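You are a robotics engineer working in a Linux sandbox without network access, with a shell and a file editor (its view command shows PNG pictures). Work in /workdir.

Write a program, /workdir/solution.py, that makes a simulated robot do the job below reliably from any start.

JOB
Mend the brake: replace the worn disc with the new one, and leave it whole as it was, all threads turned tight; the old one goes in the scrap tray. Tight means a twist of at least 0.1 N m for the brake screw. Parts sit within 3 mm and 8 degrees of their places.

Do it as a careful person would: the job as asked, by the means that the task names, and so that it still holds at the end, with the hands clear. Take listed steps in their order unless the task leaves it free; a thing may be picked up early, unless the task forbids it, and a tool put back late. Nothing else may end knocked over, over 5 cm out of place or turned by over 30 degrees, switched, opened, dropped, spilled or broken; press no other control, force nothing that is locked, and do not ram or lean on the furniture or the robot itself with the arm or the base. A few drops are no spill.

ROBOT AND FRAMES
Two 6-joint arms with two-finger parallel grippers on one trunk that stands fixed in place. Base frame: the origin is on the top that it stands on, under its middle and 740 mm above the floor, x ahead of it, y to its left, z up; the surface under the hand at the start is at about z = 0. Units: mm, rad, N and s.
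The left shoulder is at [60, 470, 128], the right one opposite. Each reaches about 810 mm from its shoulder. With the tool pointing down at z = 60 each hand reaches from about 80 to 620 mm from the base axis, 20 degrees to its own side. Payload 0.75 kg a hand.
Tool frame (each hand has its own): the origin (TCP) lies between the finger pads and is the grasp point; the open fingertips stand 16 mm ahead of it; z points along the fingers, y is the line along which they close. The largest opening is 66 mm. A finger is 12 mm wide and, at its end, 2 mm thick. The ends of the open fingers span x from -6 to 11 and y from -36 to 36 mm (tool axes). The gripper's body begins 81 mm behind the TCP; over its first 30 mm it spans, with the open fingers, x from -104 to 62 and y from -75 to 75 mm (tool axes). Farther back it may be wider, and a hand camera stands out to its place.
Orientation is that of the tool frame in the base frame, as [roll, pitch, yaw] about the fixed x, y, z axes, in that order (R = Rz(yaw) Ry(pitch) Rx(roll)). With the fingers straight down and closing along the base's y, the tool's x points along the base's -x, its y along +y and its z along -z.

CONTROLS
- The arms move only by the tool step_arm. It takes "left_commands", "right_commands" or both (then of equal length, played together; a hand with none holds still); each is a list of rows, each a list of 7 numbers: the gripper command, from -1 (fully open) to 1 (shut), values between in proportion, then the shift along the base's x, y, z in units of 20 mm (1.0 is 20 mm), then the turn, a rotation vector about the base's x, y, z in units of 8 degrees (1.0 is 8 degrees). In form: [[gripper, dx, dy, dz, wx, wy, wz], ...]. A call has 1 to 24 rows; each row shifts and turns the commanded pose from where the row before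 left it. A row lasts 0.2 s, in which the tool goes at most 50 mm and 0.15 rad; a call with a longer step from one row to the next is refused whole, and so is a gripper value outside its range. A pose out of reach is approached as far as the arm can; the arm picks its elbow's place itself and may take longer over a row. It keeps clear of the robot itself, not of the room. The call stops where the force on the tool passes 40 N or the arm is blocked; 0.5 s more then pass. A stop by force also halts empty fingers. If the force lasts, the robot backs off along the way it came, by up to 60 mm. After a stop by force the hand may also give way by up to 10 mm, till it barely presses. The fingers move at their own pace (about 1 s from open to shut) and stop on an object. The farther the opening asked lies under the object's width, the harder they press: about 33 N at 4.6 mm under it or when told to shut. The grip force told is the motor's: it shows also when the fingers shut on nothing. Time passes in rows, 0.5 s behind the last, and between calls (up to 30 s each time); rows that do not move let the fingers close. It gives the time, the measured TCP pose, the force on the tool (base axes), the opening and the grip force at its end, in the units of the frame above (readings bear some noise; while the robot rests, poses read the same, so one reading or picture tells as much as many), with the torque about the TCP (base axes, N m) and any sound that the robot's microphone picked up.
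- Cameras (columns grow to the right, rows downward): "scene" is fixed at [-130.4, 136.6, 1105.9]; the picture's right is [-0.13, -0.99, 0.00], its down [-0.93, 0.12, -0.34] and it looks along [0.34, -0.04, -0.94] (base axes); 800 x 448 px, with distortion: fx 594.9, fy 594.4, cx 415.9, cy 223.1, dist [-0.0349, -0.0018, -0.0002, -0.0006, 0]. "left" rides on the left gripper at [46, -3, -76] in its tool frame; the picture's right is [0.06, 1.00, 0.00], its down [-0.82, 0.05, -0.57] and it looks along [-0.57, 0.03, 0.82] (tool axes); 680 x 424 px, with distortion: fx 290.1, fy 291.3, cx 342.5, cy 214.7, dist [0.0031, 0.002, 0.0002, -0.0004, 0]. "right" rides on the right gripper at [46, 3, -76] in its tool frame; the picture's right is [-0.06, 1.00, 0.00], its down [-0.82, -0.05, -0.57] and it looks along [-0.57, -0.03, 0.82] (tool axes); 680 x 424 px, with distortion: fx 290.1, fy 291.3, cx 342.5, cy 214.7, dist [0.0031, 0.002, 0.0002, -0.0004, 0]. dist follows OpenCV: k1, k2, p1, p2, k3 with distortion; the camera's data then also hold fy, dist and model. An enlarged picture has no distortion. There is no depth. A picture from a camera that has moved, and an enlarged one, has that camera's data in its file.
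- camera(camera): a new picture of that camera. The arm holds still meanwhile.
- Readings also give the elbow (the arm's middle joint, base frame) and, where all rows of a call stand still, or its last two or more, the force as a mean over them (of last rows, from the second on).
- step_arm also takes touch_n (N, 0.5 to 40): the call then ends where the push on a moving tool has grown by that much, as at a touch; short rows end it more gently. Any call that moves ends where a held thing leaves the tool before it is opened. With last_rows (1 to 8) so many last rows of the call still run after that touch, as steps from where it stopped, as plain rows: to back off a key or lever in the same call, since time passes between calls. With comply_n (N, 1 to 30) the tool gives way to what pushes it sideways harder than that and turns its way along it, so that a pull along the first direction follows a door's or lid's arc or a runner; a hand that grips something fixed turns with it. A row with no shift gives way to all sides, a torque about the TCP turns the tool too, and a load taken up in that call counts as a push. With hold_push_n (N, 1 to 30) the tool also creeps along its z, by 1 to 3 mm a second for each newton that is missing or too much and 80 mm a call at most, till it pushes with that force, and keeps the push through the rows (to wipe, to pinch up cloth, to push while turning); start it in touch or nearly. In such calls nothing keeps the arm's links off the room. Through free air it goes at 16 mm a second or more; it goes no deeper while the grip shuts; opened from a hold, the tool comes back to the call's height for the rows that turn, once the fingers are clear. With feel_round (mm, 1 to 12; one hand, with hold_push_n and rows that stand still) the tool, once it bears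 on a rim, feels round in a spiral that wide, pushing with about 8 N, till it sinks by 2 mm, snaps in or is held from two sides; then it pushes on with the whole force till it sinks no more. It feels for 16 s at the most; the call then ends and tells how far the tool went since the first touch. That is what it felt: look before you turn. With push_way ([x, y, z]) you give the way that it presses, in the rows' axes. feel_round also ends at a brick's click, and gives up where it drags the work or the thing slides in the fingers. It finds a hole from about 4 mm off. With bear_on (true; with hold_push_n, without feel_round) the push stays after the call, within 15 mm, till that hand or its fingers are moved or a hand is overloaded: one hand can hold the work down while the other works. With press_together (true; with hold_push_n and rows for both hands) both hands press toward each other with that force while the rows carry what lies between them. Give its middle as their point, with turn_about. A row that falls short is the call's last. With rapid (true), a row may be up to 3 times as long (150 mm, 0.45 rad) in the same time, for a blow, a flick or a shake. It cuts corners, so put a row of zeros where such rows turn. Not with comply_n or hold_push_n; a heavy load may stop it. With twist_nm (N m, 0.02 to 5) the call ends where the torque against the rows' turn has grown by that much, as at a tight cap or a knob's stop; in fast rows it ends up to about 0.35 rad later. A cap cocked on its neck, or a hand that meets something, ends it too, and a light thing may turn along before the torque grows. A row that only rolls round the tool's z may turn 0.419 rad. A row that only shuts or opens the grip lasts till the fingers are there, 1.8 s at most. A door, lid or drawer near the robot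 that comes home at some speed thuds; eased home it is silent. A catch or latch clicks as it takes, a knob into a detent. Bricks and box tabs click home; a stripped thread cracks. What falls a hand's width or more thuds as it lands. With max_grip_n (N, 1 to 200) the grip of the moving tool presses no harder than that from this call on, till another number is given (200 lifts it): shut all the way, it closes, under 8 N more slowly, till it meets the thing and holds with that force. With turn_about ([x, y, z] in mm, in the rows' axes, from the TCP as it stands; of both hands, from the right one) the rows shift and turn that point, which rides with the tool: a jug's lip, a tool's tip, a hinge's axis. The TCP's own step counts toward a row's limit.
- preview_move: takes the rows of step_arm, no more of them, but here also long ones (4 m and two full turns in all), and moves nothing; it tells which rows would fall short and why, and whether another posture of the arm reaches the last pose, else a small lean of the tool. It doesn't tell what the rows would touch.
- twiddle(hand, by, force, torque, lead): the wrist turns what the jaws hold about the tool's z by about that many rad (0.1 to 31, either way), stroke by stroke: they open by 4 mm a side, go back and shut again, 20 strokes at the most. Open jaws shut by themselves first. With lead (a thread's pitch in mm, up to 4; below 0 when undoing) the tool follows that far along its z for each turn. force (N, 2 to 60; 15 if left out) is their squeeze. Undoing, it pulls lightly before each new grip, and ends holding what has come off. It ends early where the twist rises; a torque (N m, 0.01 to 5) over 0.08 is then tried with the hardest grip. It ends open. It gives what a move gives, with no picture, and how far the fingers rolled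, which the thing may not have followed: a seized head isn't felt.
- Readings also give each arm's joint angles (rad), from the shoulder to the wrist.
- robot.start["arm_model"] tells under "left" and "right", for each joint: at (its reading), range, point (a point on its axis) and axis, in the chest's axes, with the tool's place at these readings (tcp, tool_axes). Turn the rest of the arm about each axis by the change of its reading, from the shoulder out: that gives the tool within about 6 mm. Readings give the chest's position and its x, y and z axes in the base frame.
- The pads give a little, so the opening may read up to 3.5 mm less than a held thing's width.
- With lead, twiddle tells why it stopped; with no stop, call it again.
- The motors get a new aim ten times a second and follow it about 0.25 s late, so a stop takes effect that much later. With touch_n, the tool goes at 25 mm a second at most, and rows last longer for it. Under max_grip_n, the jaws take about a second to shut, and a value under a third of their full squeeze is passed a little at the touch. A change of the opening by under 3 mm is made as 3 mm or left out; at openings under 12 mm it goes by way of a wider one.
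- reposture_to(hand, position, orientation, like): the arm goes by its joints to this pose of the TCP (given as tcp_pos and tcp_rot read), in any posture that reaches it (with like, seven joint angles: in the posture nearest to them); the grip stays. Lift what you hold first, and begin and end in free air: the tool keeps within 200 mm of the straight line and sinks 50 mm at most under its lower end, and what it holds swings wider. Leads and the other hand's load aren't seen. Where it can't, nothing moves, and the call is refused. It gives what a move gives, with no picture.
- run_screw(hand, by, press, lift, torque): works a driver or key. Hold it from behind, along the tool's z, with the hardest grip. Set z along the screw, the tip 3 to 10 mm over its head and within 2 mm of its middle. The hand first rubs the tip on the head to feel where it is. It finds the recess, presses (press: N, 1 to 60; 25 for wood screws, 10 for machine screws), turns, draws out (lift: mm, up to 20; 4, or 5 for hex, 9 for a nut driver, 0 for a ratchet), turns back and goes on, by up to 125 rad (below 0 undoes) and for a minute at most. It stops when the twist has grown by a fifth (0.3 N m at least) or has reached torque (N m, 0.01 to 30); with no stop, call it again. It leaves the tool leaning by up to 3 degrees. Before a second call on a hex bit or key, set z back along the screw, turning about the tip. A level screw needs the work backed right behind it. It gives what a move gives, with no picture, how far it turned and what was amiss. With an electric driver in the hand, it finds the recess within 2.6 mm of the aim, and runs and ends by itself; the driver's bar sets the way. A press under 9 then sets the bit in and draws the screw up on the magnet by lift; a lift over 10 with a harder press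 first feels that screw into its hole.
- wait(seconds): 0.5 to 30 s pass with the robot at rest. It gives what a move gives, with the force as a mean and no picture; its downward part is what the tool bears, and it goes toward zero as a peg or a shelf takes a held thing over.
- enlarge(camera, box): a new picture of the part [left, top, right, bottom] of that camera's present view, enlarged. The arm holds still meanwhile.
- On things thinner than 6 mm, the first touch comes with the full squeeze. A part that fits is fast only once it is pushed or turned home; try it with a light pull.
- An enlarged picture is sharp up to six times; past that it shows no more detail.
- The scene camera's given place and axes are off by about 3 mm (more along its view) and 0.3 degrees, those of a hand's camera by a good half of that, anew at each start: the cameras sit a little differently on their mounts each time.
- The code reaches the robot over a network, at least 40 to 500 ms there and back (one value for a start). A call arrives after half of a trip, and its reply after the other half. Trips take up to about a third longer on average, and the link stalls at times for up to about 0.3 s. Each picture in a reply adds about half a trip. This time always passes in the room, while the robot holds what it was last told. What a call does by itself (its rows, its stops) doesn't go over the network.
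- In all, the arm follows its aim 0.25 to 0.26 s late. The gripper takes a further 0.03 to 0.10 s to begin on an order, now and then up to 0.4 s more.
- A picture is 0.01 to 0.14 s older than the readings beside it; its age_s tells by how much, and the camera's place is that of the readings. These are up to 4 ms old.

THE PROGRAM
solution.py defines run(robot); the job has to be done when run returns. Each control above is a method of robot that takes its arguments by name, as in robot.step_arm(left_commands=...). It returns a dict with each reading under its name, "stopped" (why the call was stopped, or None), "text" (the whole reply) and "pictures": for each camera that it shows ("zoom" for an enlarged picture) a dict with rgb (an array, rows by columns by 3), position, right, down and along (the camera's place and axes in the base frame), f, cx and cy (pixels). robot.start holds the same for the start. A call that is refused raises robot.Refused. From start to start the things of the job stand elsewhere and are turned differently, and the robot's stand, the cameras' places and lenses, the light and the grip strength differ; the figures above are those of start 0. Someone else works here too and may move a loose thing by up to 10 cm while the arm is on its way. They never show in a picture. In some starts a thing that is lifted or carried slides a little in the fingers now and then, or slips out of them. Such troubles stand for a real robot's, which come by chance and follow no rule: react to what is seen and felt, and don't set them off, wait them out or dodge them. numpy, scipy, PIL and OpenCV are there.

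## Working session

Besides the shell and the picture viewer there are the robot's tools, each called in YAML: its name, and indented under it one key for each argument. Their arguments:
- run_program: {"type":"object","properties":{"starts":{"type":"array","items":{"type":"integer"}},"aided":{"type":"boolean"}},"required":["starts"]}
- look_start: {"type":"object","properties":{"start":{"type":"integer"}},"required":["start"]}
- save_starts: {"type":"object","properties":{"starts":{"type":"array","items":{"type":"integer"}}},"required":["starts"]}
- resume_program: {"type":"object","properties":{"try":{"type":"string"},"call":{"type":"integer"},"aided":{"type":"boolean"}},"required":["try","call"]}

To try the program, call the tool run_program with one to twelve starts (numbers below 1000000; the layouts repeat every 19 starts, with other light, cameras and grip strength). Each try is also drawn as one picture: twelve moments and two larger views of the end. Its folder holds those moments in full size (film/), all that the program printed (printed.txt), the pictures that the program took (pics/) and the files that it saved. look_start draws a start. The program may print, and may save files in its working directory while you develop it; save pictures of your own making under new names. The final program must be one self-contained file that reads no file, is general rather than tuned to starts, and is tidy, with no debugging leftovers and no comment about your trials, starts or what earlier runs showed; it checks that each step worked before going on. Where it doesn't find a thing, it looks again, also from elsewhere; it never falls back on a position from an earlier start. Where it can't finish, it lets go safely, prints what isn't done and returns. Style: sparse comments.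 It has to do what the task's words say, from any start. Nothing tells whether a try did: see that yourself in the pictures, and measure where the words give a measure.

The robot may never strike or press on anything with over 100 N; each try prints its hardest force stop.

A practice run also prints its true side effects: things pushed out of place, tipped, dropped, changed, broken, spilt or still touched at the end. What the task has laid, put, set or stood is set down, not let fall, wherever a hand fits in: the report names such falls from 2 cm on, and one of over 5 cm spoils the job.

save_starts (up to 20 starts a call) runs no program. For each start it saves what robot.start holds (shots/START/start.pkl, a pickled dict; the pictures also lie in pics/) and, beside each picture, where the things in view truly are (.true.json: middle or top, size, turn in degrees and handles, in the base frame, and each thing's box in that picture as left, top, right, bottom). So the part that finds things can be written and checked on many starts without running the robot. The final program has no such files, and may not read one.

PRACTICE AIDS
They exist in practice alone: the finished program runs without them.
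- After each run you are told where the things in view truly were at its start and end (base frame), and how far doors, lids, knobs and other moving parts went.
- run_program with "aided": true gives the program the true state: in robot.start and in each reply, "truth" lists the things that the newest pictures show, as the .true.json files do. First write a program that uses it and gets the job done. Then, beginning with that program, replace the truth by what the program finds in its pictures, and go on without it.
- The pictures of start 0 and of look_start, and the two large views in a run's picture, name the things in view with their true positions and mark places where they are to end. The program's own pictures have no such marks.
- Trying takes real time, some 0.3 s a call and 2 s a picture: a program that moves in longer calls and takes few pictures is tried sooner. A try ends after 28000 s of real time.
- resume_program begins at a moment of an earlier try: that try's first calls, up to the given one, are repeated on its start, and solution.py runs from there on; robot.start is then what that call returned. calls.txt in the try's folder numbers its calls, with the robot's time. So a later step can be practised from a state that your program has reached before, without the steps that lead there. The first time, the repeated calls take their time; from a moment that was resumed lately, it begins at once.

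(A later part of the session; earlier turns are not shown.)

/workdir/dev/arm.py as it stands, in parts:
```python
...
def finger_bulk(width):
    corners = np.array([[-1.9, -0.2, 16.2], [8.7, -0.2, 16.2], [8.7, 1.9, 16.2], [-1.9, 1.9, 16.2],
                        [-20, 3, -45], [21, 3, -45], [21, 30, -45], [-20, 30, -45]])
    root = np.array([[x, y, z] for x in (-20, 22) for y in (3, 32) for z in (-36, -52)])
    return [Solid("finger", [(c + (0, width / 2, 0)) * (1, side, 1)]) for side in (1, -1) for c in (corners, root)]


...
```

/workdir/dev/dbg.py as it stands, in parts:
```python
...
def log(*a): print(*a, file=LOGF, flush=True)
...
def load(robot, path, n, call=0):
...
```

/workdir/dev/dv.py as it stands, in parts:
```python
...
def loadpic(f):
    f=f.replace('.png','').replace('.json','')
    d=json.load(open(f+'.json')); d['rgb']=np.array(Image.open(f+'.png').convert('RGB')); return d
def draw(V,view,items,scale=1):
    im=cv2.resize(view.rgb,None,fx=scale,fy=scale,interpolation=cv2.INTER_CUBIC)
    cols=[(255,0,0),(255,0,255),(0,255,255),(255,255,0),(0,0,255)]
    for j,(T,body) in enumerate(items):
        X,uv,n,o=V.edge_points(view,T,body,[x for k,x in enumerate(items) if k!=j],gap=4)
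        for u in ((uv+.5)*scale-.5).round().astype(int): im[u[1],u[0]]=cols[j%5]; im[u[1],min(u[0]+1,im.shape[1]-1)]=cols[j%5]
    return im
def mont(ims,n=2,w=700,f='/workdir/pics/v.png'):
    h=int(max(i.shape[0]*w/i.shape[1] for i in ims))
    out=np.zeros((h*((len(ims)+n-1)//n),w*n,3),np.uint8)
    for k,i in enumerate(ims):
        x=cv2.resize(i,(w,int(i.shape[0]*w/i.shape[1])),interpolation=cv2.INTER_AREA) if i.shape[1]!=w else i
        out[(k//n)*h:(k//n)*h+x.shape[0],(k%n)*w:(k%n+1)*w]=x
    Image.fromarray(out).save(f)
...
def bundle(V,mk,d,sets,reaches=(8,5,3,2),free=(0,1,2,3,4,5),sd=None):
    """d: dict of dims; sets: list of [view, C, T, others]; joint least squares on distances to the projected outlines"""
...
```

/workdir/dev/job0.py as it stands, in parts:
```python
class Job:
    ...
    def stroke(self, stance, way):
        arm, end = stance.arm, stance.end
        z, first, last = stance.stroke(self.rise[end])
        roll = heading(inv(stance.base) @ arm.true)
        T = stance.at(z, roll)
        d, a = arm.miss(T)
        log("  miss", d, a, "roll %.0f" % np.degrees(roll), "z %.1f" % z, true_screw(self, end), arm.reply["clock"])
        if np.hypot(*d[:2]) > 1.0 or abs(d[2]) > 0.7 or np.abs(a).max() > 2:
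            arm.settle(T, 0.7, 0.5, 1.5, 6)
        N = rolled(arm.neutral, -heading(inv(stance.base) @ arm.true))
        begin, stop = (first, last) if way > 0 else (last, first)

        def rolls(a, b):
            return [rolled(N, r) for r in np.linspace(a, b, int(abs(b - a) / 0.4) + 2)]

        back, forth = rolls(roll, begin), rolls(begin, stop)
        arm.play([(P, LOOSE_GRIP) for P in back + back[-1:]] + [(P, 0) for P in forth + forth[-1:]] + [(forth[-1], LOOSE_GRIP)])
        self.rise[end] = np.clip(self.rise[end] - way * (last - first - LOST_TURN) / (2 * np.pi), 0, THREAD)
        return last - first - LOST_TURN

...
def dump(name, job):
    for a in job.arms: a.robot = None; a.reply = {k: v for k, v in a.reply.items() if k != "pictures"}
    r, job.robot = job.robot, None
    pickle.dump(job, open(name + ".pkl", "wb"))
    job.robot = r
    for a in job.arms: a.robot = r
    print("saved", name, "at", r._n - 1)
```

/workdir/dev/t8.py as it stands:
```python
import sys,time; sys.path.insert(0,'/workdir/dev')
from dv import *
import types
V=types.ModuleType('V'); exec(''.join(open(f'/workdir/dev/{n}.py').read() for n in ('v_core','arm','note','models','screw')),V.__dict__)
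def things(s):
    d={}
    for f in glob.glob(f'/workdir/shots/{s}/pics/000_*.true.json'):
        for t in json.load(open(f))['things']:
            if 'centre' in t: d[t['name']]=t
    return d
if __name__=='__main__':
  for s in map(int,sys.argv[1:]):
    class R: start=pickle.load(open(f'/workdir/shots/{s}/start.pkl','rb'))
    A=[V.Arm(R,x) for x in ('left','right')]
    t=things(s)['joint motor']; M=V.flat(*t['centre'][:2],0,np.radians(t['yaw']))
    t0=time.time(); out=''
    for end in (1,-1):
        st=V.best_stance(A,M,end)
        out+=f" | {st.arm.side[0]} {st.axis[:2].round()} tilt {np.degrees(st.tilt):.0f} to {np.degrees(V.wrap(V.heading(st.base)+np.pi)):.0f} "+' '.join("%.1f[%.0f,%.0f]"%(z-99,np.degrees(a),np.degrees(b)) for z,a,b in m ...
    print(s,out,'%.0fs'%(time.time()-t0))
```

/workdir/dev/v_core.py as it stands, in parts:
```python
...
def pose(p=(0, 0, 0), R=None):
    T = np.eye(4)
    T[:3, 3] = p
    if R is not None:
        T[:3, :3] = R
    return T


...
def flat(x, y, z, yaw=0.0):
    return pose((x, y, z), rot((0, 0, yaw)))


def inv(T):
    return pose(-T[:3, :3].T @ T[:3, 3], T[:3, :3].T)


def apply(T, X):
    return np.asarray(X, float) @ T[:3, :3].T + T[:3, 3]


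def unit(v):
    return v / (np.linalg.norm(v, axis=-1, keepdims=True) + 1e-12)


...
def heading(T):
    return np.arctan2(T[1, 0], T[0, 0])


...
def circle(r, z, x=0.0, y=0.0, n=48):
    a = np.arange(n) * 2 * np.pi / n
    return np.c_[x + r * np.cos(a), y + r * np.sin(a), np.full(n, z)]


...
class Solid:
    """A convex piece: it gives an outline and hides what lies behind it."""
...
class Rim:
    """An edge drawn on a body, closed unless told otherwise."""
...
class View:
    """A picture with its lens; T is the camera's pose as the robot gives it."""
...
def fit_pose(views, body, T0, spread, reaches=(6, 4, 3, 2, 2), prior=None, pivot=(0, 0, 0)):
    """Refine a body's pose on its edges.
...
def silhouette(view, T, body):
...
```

View /workdir/pics/v.png

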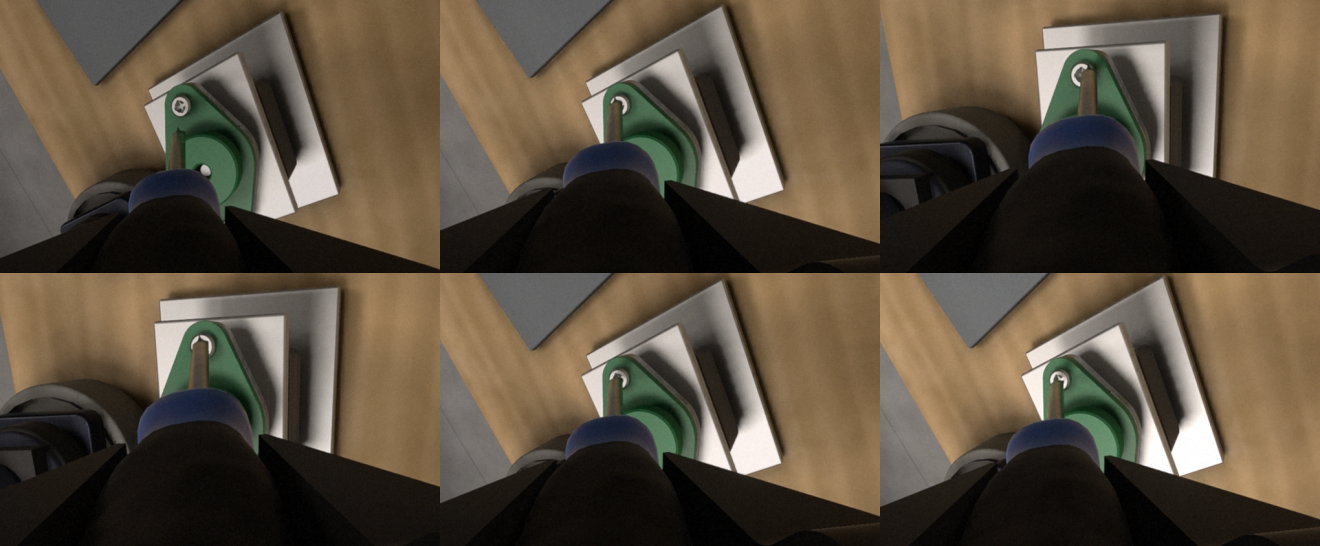

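```bash
cd /workdir/dev; sed -i "s/('v_core','arm','note','models','screw')/('v_core','arm','note','models')/" t8.py; cat > t19.py <<'EOF'
from t8 import *
ims=[]
for run,ck,k in (('042_start18','038_start18/taken',2),('041_start9','038_start9/taken',2)):
    st,arms=pickle.load(open(f'/workdir/runs/{ck}.pkl','rb')); mount=arms[1]['mount']; G=st['G']
    fs=sorted(glob.glob(f'/workdir/runs/{run}/pics/*right.png')); v=V.View(loadpic(fs[k]))
    for dz in (-14,-7,0,7):
        T,s,c=V.fit_pose([(v,mount,[])],V.DRIVER,V.pose((0,0,dz))@G,(5,5,5,4,4,.01),(12,10,8,6,4,3,2,2),pivot=(0,0,150)); print(dz,T[:3,3],V.apply(T,(0,0,150)),round(s,2),c)
        if dz==0: ims.append(draw(V,v,[(V.inv(mount)@T,V.DRIVER)],2)[80:,400:960])
mont(ims,2,560)
EOF
python t19.py
```

```text
-14 [ -4.08   2.23 139.43] [  0.04  -0.79 -10.48] 0.6 119
-7 [ -4.66   2.22 142.02] [-0.15 -0.72 -7.88] 0.69 132
0 [  0.14   1.45 149.46] [ 0.47 -0.85 -0.52] 0.59 102
7 [ -1.78   0.54 160.06] [-0.08 -0.87 10.07] 0.59 88
-14 [  2.62   0.98 139.  ] [ -0.29   0.33 -10.97] 0.5 101
-7 [  1.28   0.75 146.55] [-0.55  0.26 -3.44] 0.54 108
0 [ -0.98   0.47 157.51] [-3.31 -0.79  7.54] 0.66 111
7 [ -1.48   0.81 159.03] [-3.48 -0.78  9.05] 0.74 122
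```

View /workdir/pics/v.png

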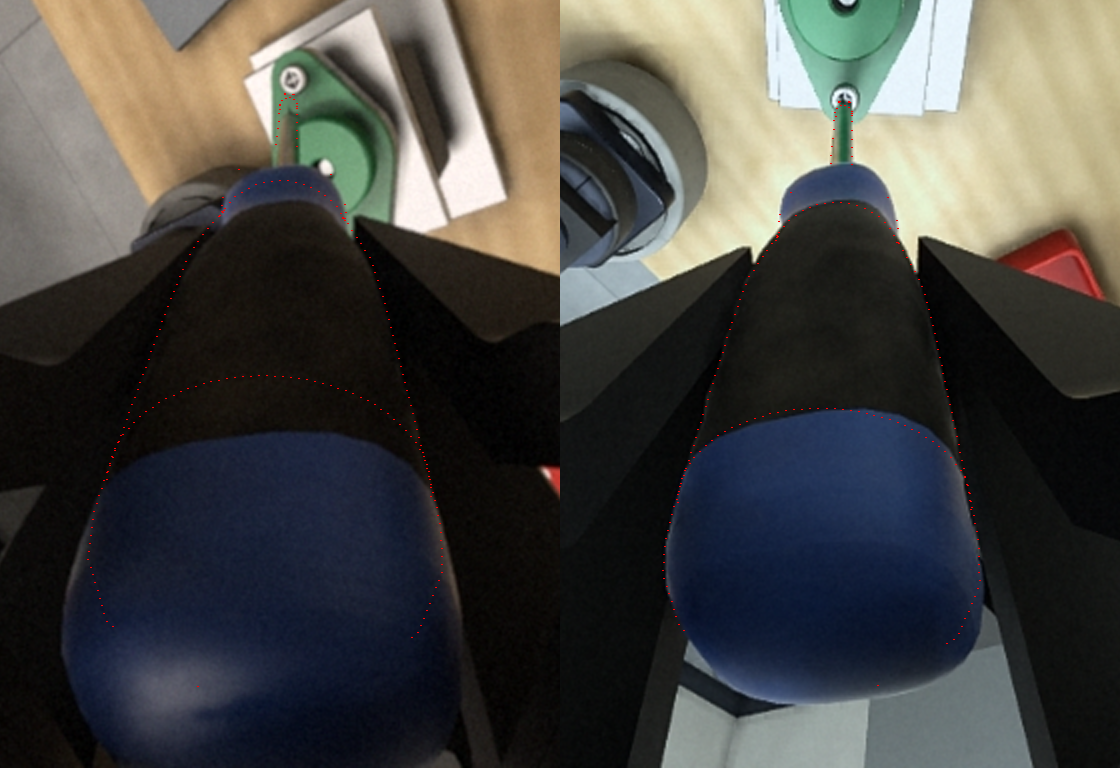

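```bash
cd /workdir; python - <<'EOF'
import glob,sys
sys.path.insert(0,'dev')
from dv import *
fs=sorted(glob.glob('runs/038_start9/pics/*.png')); print([f[-13:] for f in fs])
def g(x): return (255*(x/255.)**0.6).astype(np.uint8)
a=loadpic(fs[-10])['rgb'][60:200,260:400]; b=loadpic(fs[-9])['rgb'][70:250,250:430]
c=loadpic(fs[-14])['rgb'][0:400,140:540]; d=loadpic(fs[-13])['rgb'][0:400,140:540]
mont([g(cv2.resize(x,(380,380),interpolation=cv2.INTER_CUBIC)) for x in (a,b,c,d)],4,380)
EOF
```

```text
['/000_left.png', '000_right.png', '000_scene.png', '/006_zoom.png', '/007_zoom.png', '/015_zoom.png', '/016_zoom.png', '/021_left.png', '/025_left.png', '/042_left.png', '/047_left.png', '052_right.png', '062_right.png', '074_right.png', '085_right.png', '086_right.png', '087_scene.png', '/088_left.png', '090_right.png', '094_right.png', '098_right.png']
```

View /workdir/pics/v.png

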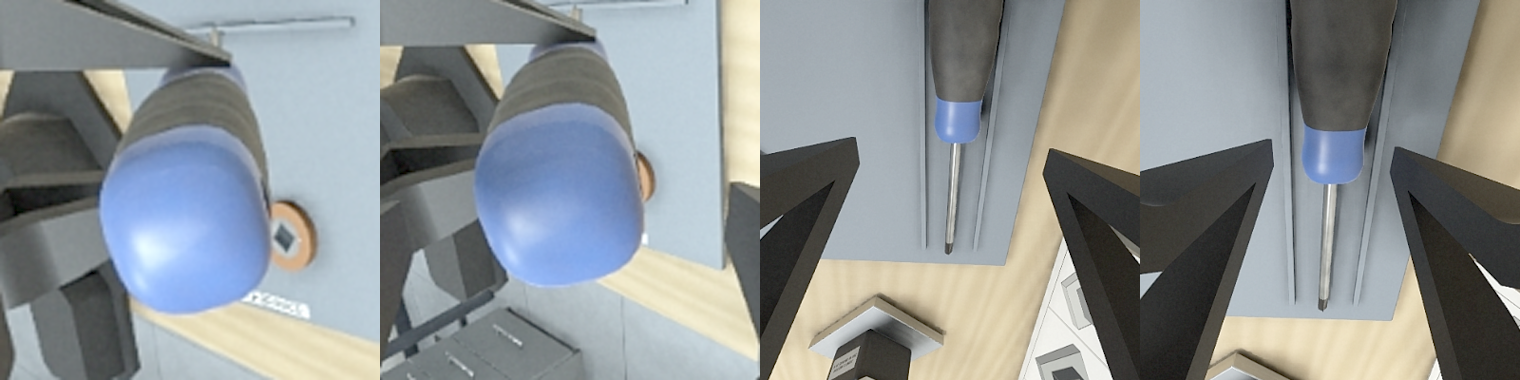

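```bash
cd /workdir/dev; cat > t20.py <<'EOF'
from t8 import *
def sq(r,z,p):
    a=np.arange(40)*np.pi/20; k=(np.abs(np.cos(a))**p+np.abs(np.sin(a))**p)**(-1/p)
    return np.c_[r*k*np.cos(a),r*k*np.sin(a),np.full(40,z)]
def mk(d):
    p=d['p']; q=d['q']
    return [V.Solid('shaft',[V.circle(r,z,n=24) for z,r in ((0,.7),(3,2.5),(6,3),(103,3))]),
            V.Solid('collar',[sq(r,z,q) for z,r in ((d['z0'],7),(104,d['c1']),(107,d['c2']),(111,d['c3']),(117,d['c4']))]),
            V.Solid('waist',[sq(d['c4']-.2,z,q) for z in (112,130)],0),
            V.Solid('grip',[sq(d['g0'],d['b0'],q)]+[sq(r,z,p) for z,r in ((136,d['g1']),(146,d['g2']),(156,d['g3']),(187,d['g4']),(195,d['g5']),(199,d['g6']),(202,d['g7']),(d['z1'],4))]),
            V.Rim('band',sq(d['g4']+.1,d['b1'],p))]
d=dict(p=3,q=2.6,z0=101.4,c1=10.8,c2=12,c3=12.9,c4=12.2,b0=127,g0=12.3,g1=13.8,g2=15.2,g3=15.6,g4=15.6,g5=15.3,g6=13.9,g7=9.8,z1=204,b1=187.6)
sets=[]
for n in (9,18):
    st,arms=pickle.load(open(f'/workdir/runs/038_start{n}/taken.pkl','rb'))
    fs=[f for f in sorted(glob.glob(f'/workdir/runs/038_start{n}/pics/*.png'))[3:] if 'zoom' not in f and 'scene' not in f]
    rows=[l for l in open(f'/workdir/runs/038_start{n}/log.txt') if l.startswith('driver')]
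    del fs[9]
    for k,(f,l) in enumerate(zip(fs,rows)):
        if k in (3,7,10): continue
        x=np.array(l[l.index('[')+1:l.index(']')].split(),float); w=float(l.split('w')[-1].split()[0]); z=V.unit(x[3:]-x[:3]); left='left' in f
        xx=np.array([0,0,-1.]) if left else np.array([0,1.,0]); y=V.unit(np.cross(z,xx)); T0=V.pose(x[:3],np.c_[np.cross(y,z),y,z])
        mount=arms[0 if left else 1]['mount']; v=V.View(loadpic(f)); v.blind=cv2.dilate(V.silhouette(v,V.inv(mount),V.finger_bulk(w)),np.ones((7,7)))
        body=mk(d); best=[]
        for dz in ((0,) if left else (-12,-6,0,6,12)):
            for ro in (-.3,0,.3):
                T,s,c=V.fit_pose([(v,mount,[])],body,T0@V.flat(0,0,dz,ro),(5,5,5,4,4,15),(12,10,8,6,4,3,2,2),pivot=(0,0,150)); best.append((s,c,T))
        s,c,T=max(best,key=lambda b:b[0]*b[1]**.3)
        print(n,f[-13:],'%.2f'%s,c,T[:3,3],V.apply(T,(0,0,150)),'roll %.0f'%np.degrees(V.heading(V.inv(T0)@T)))
        sets.append([v,mount,T,[]])
bundle(V,mk,d,sets,(5,3,2),sd=dict(p=.7,q=.7,g3=.5,b1=.3))
for S in sets: print(S[2][:3,3],V.apply(S[2],(0,0,150)))
pickle.dump((d,[(S[2]) for S in sets]),open('/tmp/drv.pkl','wb'))
mont([draw(V,S[0],[(V.inv(S[1])@S[2],mk(d))],2)[:,400:960] for S in (sets[1],sets[4],sets[8],sets[17])],4,380)
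EOF
time python t20.py
```

```text
9 /021_left.png 0.95 92 [-118.23    3.21   89.68] [31.5   2.92 80.7 ] roll 12
9 /025_left.png 0.97 119 [-116.42    0.08   36.73] [33.56  0.16 33.93] roll 13
9 /042_left.png 0.92 119 [-119.01   -0.12    6.25] [30.98  0.05  7.93] roll 7
9 052_right.png 0.83 59 [ -4.36  -2.18 261.12] [ -5.35  -5.09 111.15] roll 4
9 062_right.png 0.84 74 [  0.07   1.22 226.02] [-1.42 -1.01 76.05] roll 9
9 074_right.png 0.75 98 [ -3.76  -0.26 180.48] [-4.34 -1.33 30.48] roll 12
9 086_right.png 0.48 86 [ -2.15   0.4  152.76] [-0.97  0.15  2.76] roll -7
9 090_right.png 0.61 55 [ -1.21   0.44 154.58] [-1.82 -0.21  4.58] roll 21
9 098_right.png 0.81 71 [ -1.31   0.61 153.43] [-0.86 -0.71  3.43] roll 14
18 /021_left.png 0.83 81 [-121.4    -0.8    87.12] [28.36  3.73 79.87] roll 28
18 /024_left.png 0.91 112 [-117.24    0.16   38.22] [32.46  0.74 28.75] roll 11
18 /030_left.png 0.95 116 [-118.31   -1.47   13.13] [31.55  0.67  6.95] roll 5
18 040_right.png 0.81 52 [ -5.31  -0.96 266.41] [ -2.6   -3.57 116.46] roll -1
18 048_right.png 0.69 59 [  1.69   8.69 221.5 ] [ 1.48  3.73 71.58] roll 8
18 059_right.png 0.71 101 [ -0.02   5.48 167.41] [-0.14 -0.15 17.51] roll 6
18 070_right.png 0.61 109 [ -2.44   3.63 144.52] [-0.98  0.82 -5.45] roll 6
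18 074_right.png 0.77 43 [ -4.2    2.03 140.35] [ 0.81 -1.04 -9.54] roll 11
18 082_right.png 0.87 48 [ -3.1    2.15 140.8 ] [ 0.68 -0.82 -9.12] roll 14
p=2.75±0.03 q=2.62±0.05 z0=101.82±0.32 c1=10.58±0.27 c2=12.01±0.09 c3=12.06±0.09 c4=11.13±0.15 b0=126.06±0.24 g0=11.79±0.11 g1=13.47±0.09 g2=14.75±0.09 g3=14.98±0.09 g4=15.12±0.10 g5=14.56±0.09 g6=13.31±0.12 g7=8.18±0.22 z1=203.62±1.98 b1=186.76±0.17 share 0.88
[-114.77    3.13   86.3 ] [34.57  2.57 72.28]
[-113.84   -0.03   34.96] [36.05  0.15 29.18]
[-116.43   -0.15    5.15] [33.57 -0.06  4.39]
[ -3.37  -2.5  255.08] [ -3.41  -4.87 105.1 ]
[ -0.26   0.9  221.19] [ 0.49 -0.89 71.2 ]
[ -2.84  -0.21 177.72] [-2.02 -1.18 27.72]
[ -1.08   0.39 151.7 ] [0.09 0.22 1.71]
[ -0.73   0.44 153.28] [-0.78 -0.05  3.28]
[ -1.67   0.58 152.48] [-0.39 -0.34  2.49]
[-115.01   -0.71   81.8 ] [33.85  2.86 63.76]
[-114.44    0.08   36.33] [35.04  0.71 23.87]
[-115.59   -1.42   11.81] [34.15  0.51  3.22]
[ -3.39  -0.47 257.97] [  0.03  -3.29 108.03]
[  0.03   8.8  215.15] [ 3.54  3.79 65.28]
[ -0.02   6.25 165.05] [ 1.72  0.15 15.19]
[  0.03   3.94 142.55] [ 0.82  0.88 -7.41]
[ -3.44   2.07 139.86] [  1.32  -0.49 -10.04]
[ -3.74   2.11 139.85] [  1.27  -0.42 -10.05]
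real	1m3.183s
user	1m6.102s
sys	0m0.232s
```

View /workdir/pics/v.png

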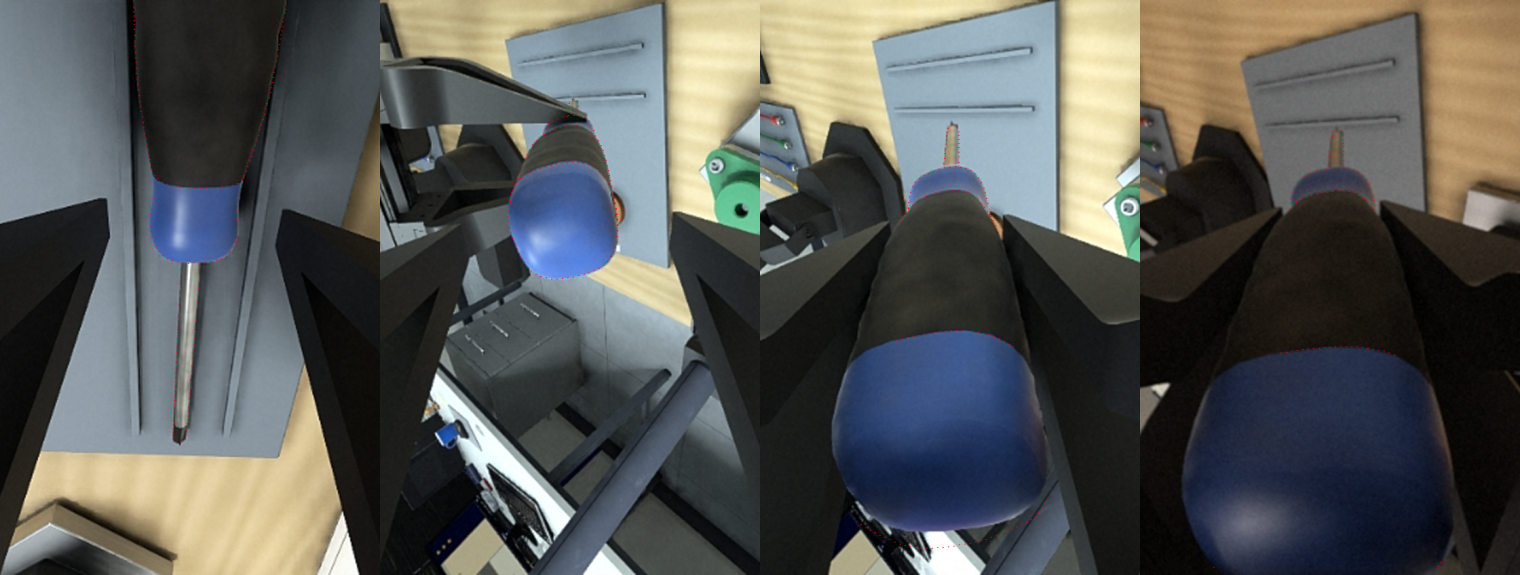

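```bash
cd /workdir; ls; ls dev; wc -l dev/*.py; cat mk.sh
```

```text
dev
mk.sh
pics
runs
shots
solution.py
start0
X9.npy
arm.py
dbg.py
dv.py
job0.py
lay.py
layouts.pkl
models.py
mont.py
note.py
screw.py
t1.py
t10.py
t11.py
t12.py
t13.py
t14.py
t15.py
t16.py
t17.py
t18.py
t19.py
t2.py
t20.py
t3.py
t4.py
t5.py
t6.py
t7.py
t8.py
t9.py
v_core.py
x1.py
x10.py
x11.py
x12.py
x13.py
x14.py
x15.py
x16.py
x16a.py
x17.py
x17a.py
x18.py
x2.py
x3.py
x4.py
x5.py
x6.py
x7.py
x8.py
x9.py
x_lib.py
   294 dev/arm.py
    35 dev/dbg.py
    81 dev/dv.py
    97 dev/job0.py
    10 dev/lay.py
    38 dev/models.py
    13 dev/mont.py
    17 dev/note.py
    65 dev/screw.py
     9 dev/t1.py
    13 dev/t10.py
    38 dev/t11.py
     9 dev/t12.py
    15 dev/t13.py
    22 dev/t14.py
    13 dev/t15.py
    12 dev/t16.py
    27 dev/t17.py
    20 dev/t18.py
     9 dev/t19.py
    33 dev/t2.py
    34 dev/t20.py
    10 dev/t3.py
    14 dev/t4.py
    30 dev/t5.py
    36 dev/t6.py
    17 dev/t7.py
    20 dev/t8.py
     8 dev/t9.py
   376 dev/v_core.py
    30 dev/x1.py
    13 dev/x10.py
    33 dev/x11.py
    21 dev/x12.py
    29 dev/x13.py
    21 dev/x14.py
    17 dev/x15.py
    67 dev/x16.py
    34 dev/x16a.py
    37 dev/x17.py
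    22 dev/x17a.py
    27 dev/x18.py
    36 dev/x2.py
    33 dev/x3.py
    26 dev/x4.py
    25 dev/x5.py
    51 dev/x6.py
    28 dev/x7.py
    28 dev/x8.py
    21 dev/x9.py
    46 dev/x_lib.py
  2060 total
#!/bin/sh
# usage: mk.sh "prelude" files...
pre="$1"; shift
cd /workdir/dev; (cat v_core.py arm.py note.py models.py dbg.py; echo "$pre"; cat "$@") > ../solution.py; cd /tmp; python -c "import sys; sys.path.insert(0,'/workdir'); sys.dont_write_bytecode=True; import solution"
```

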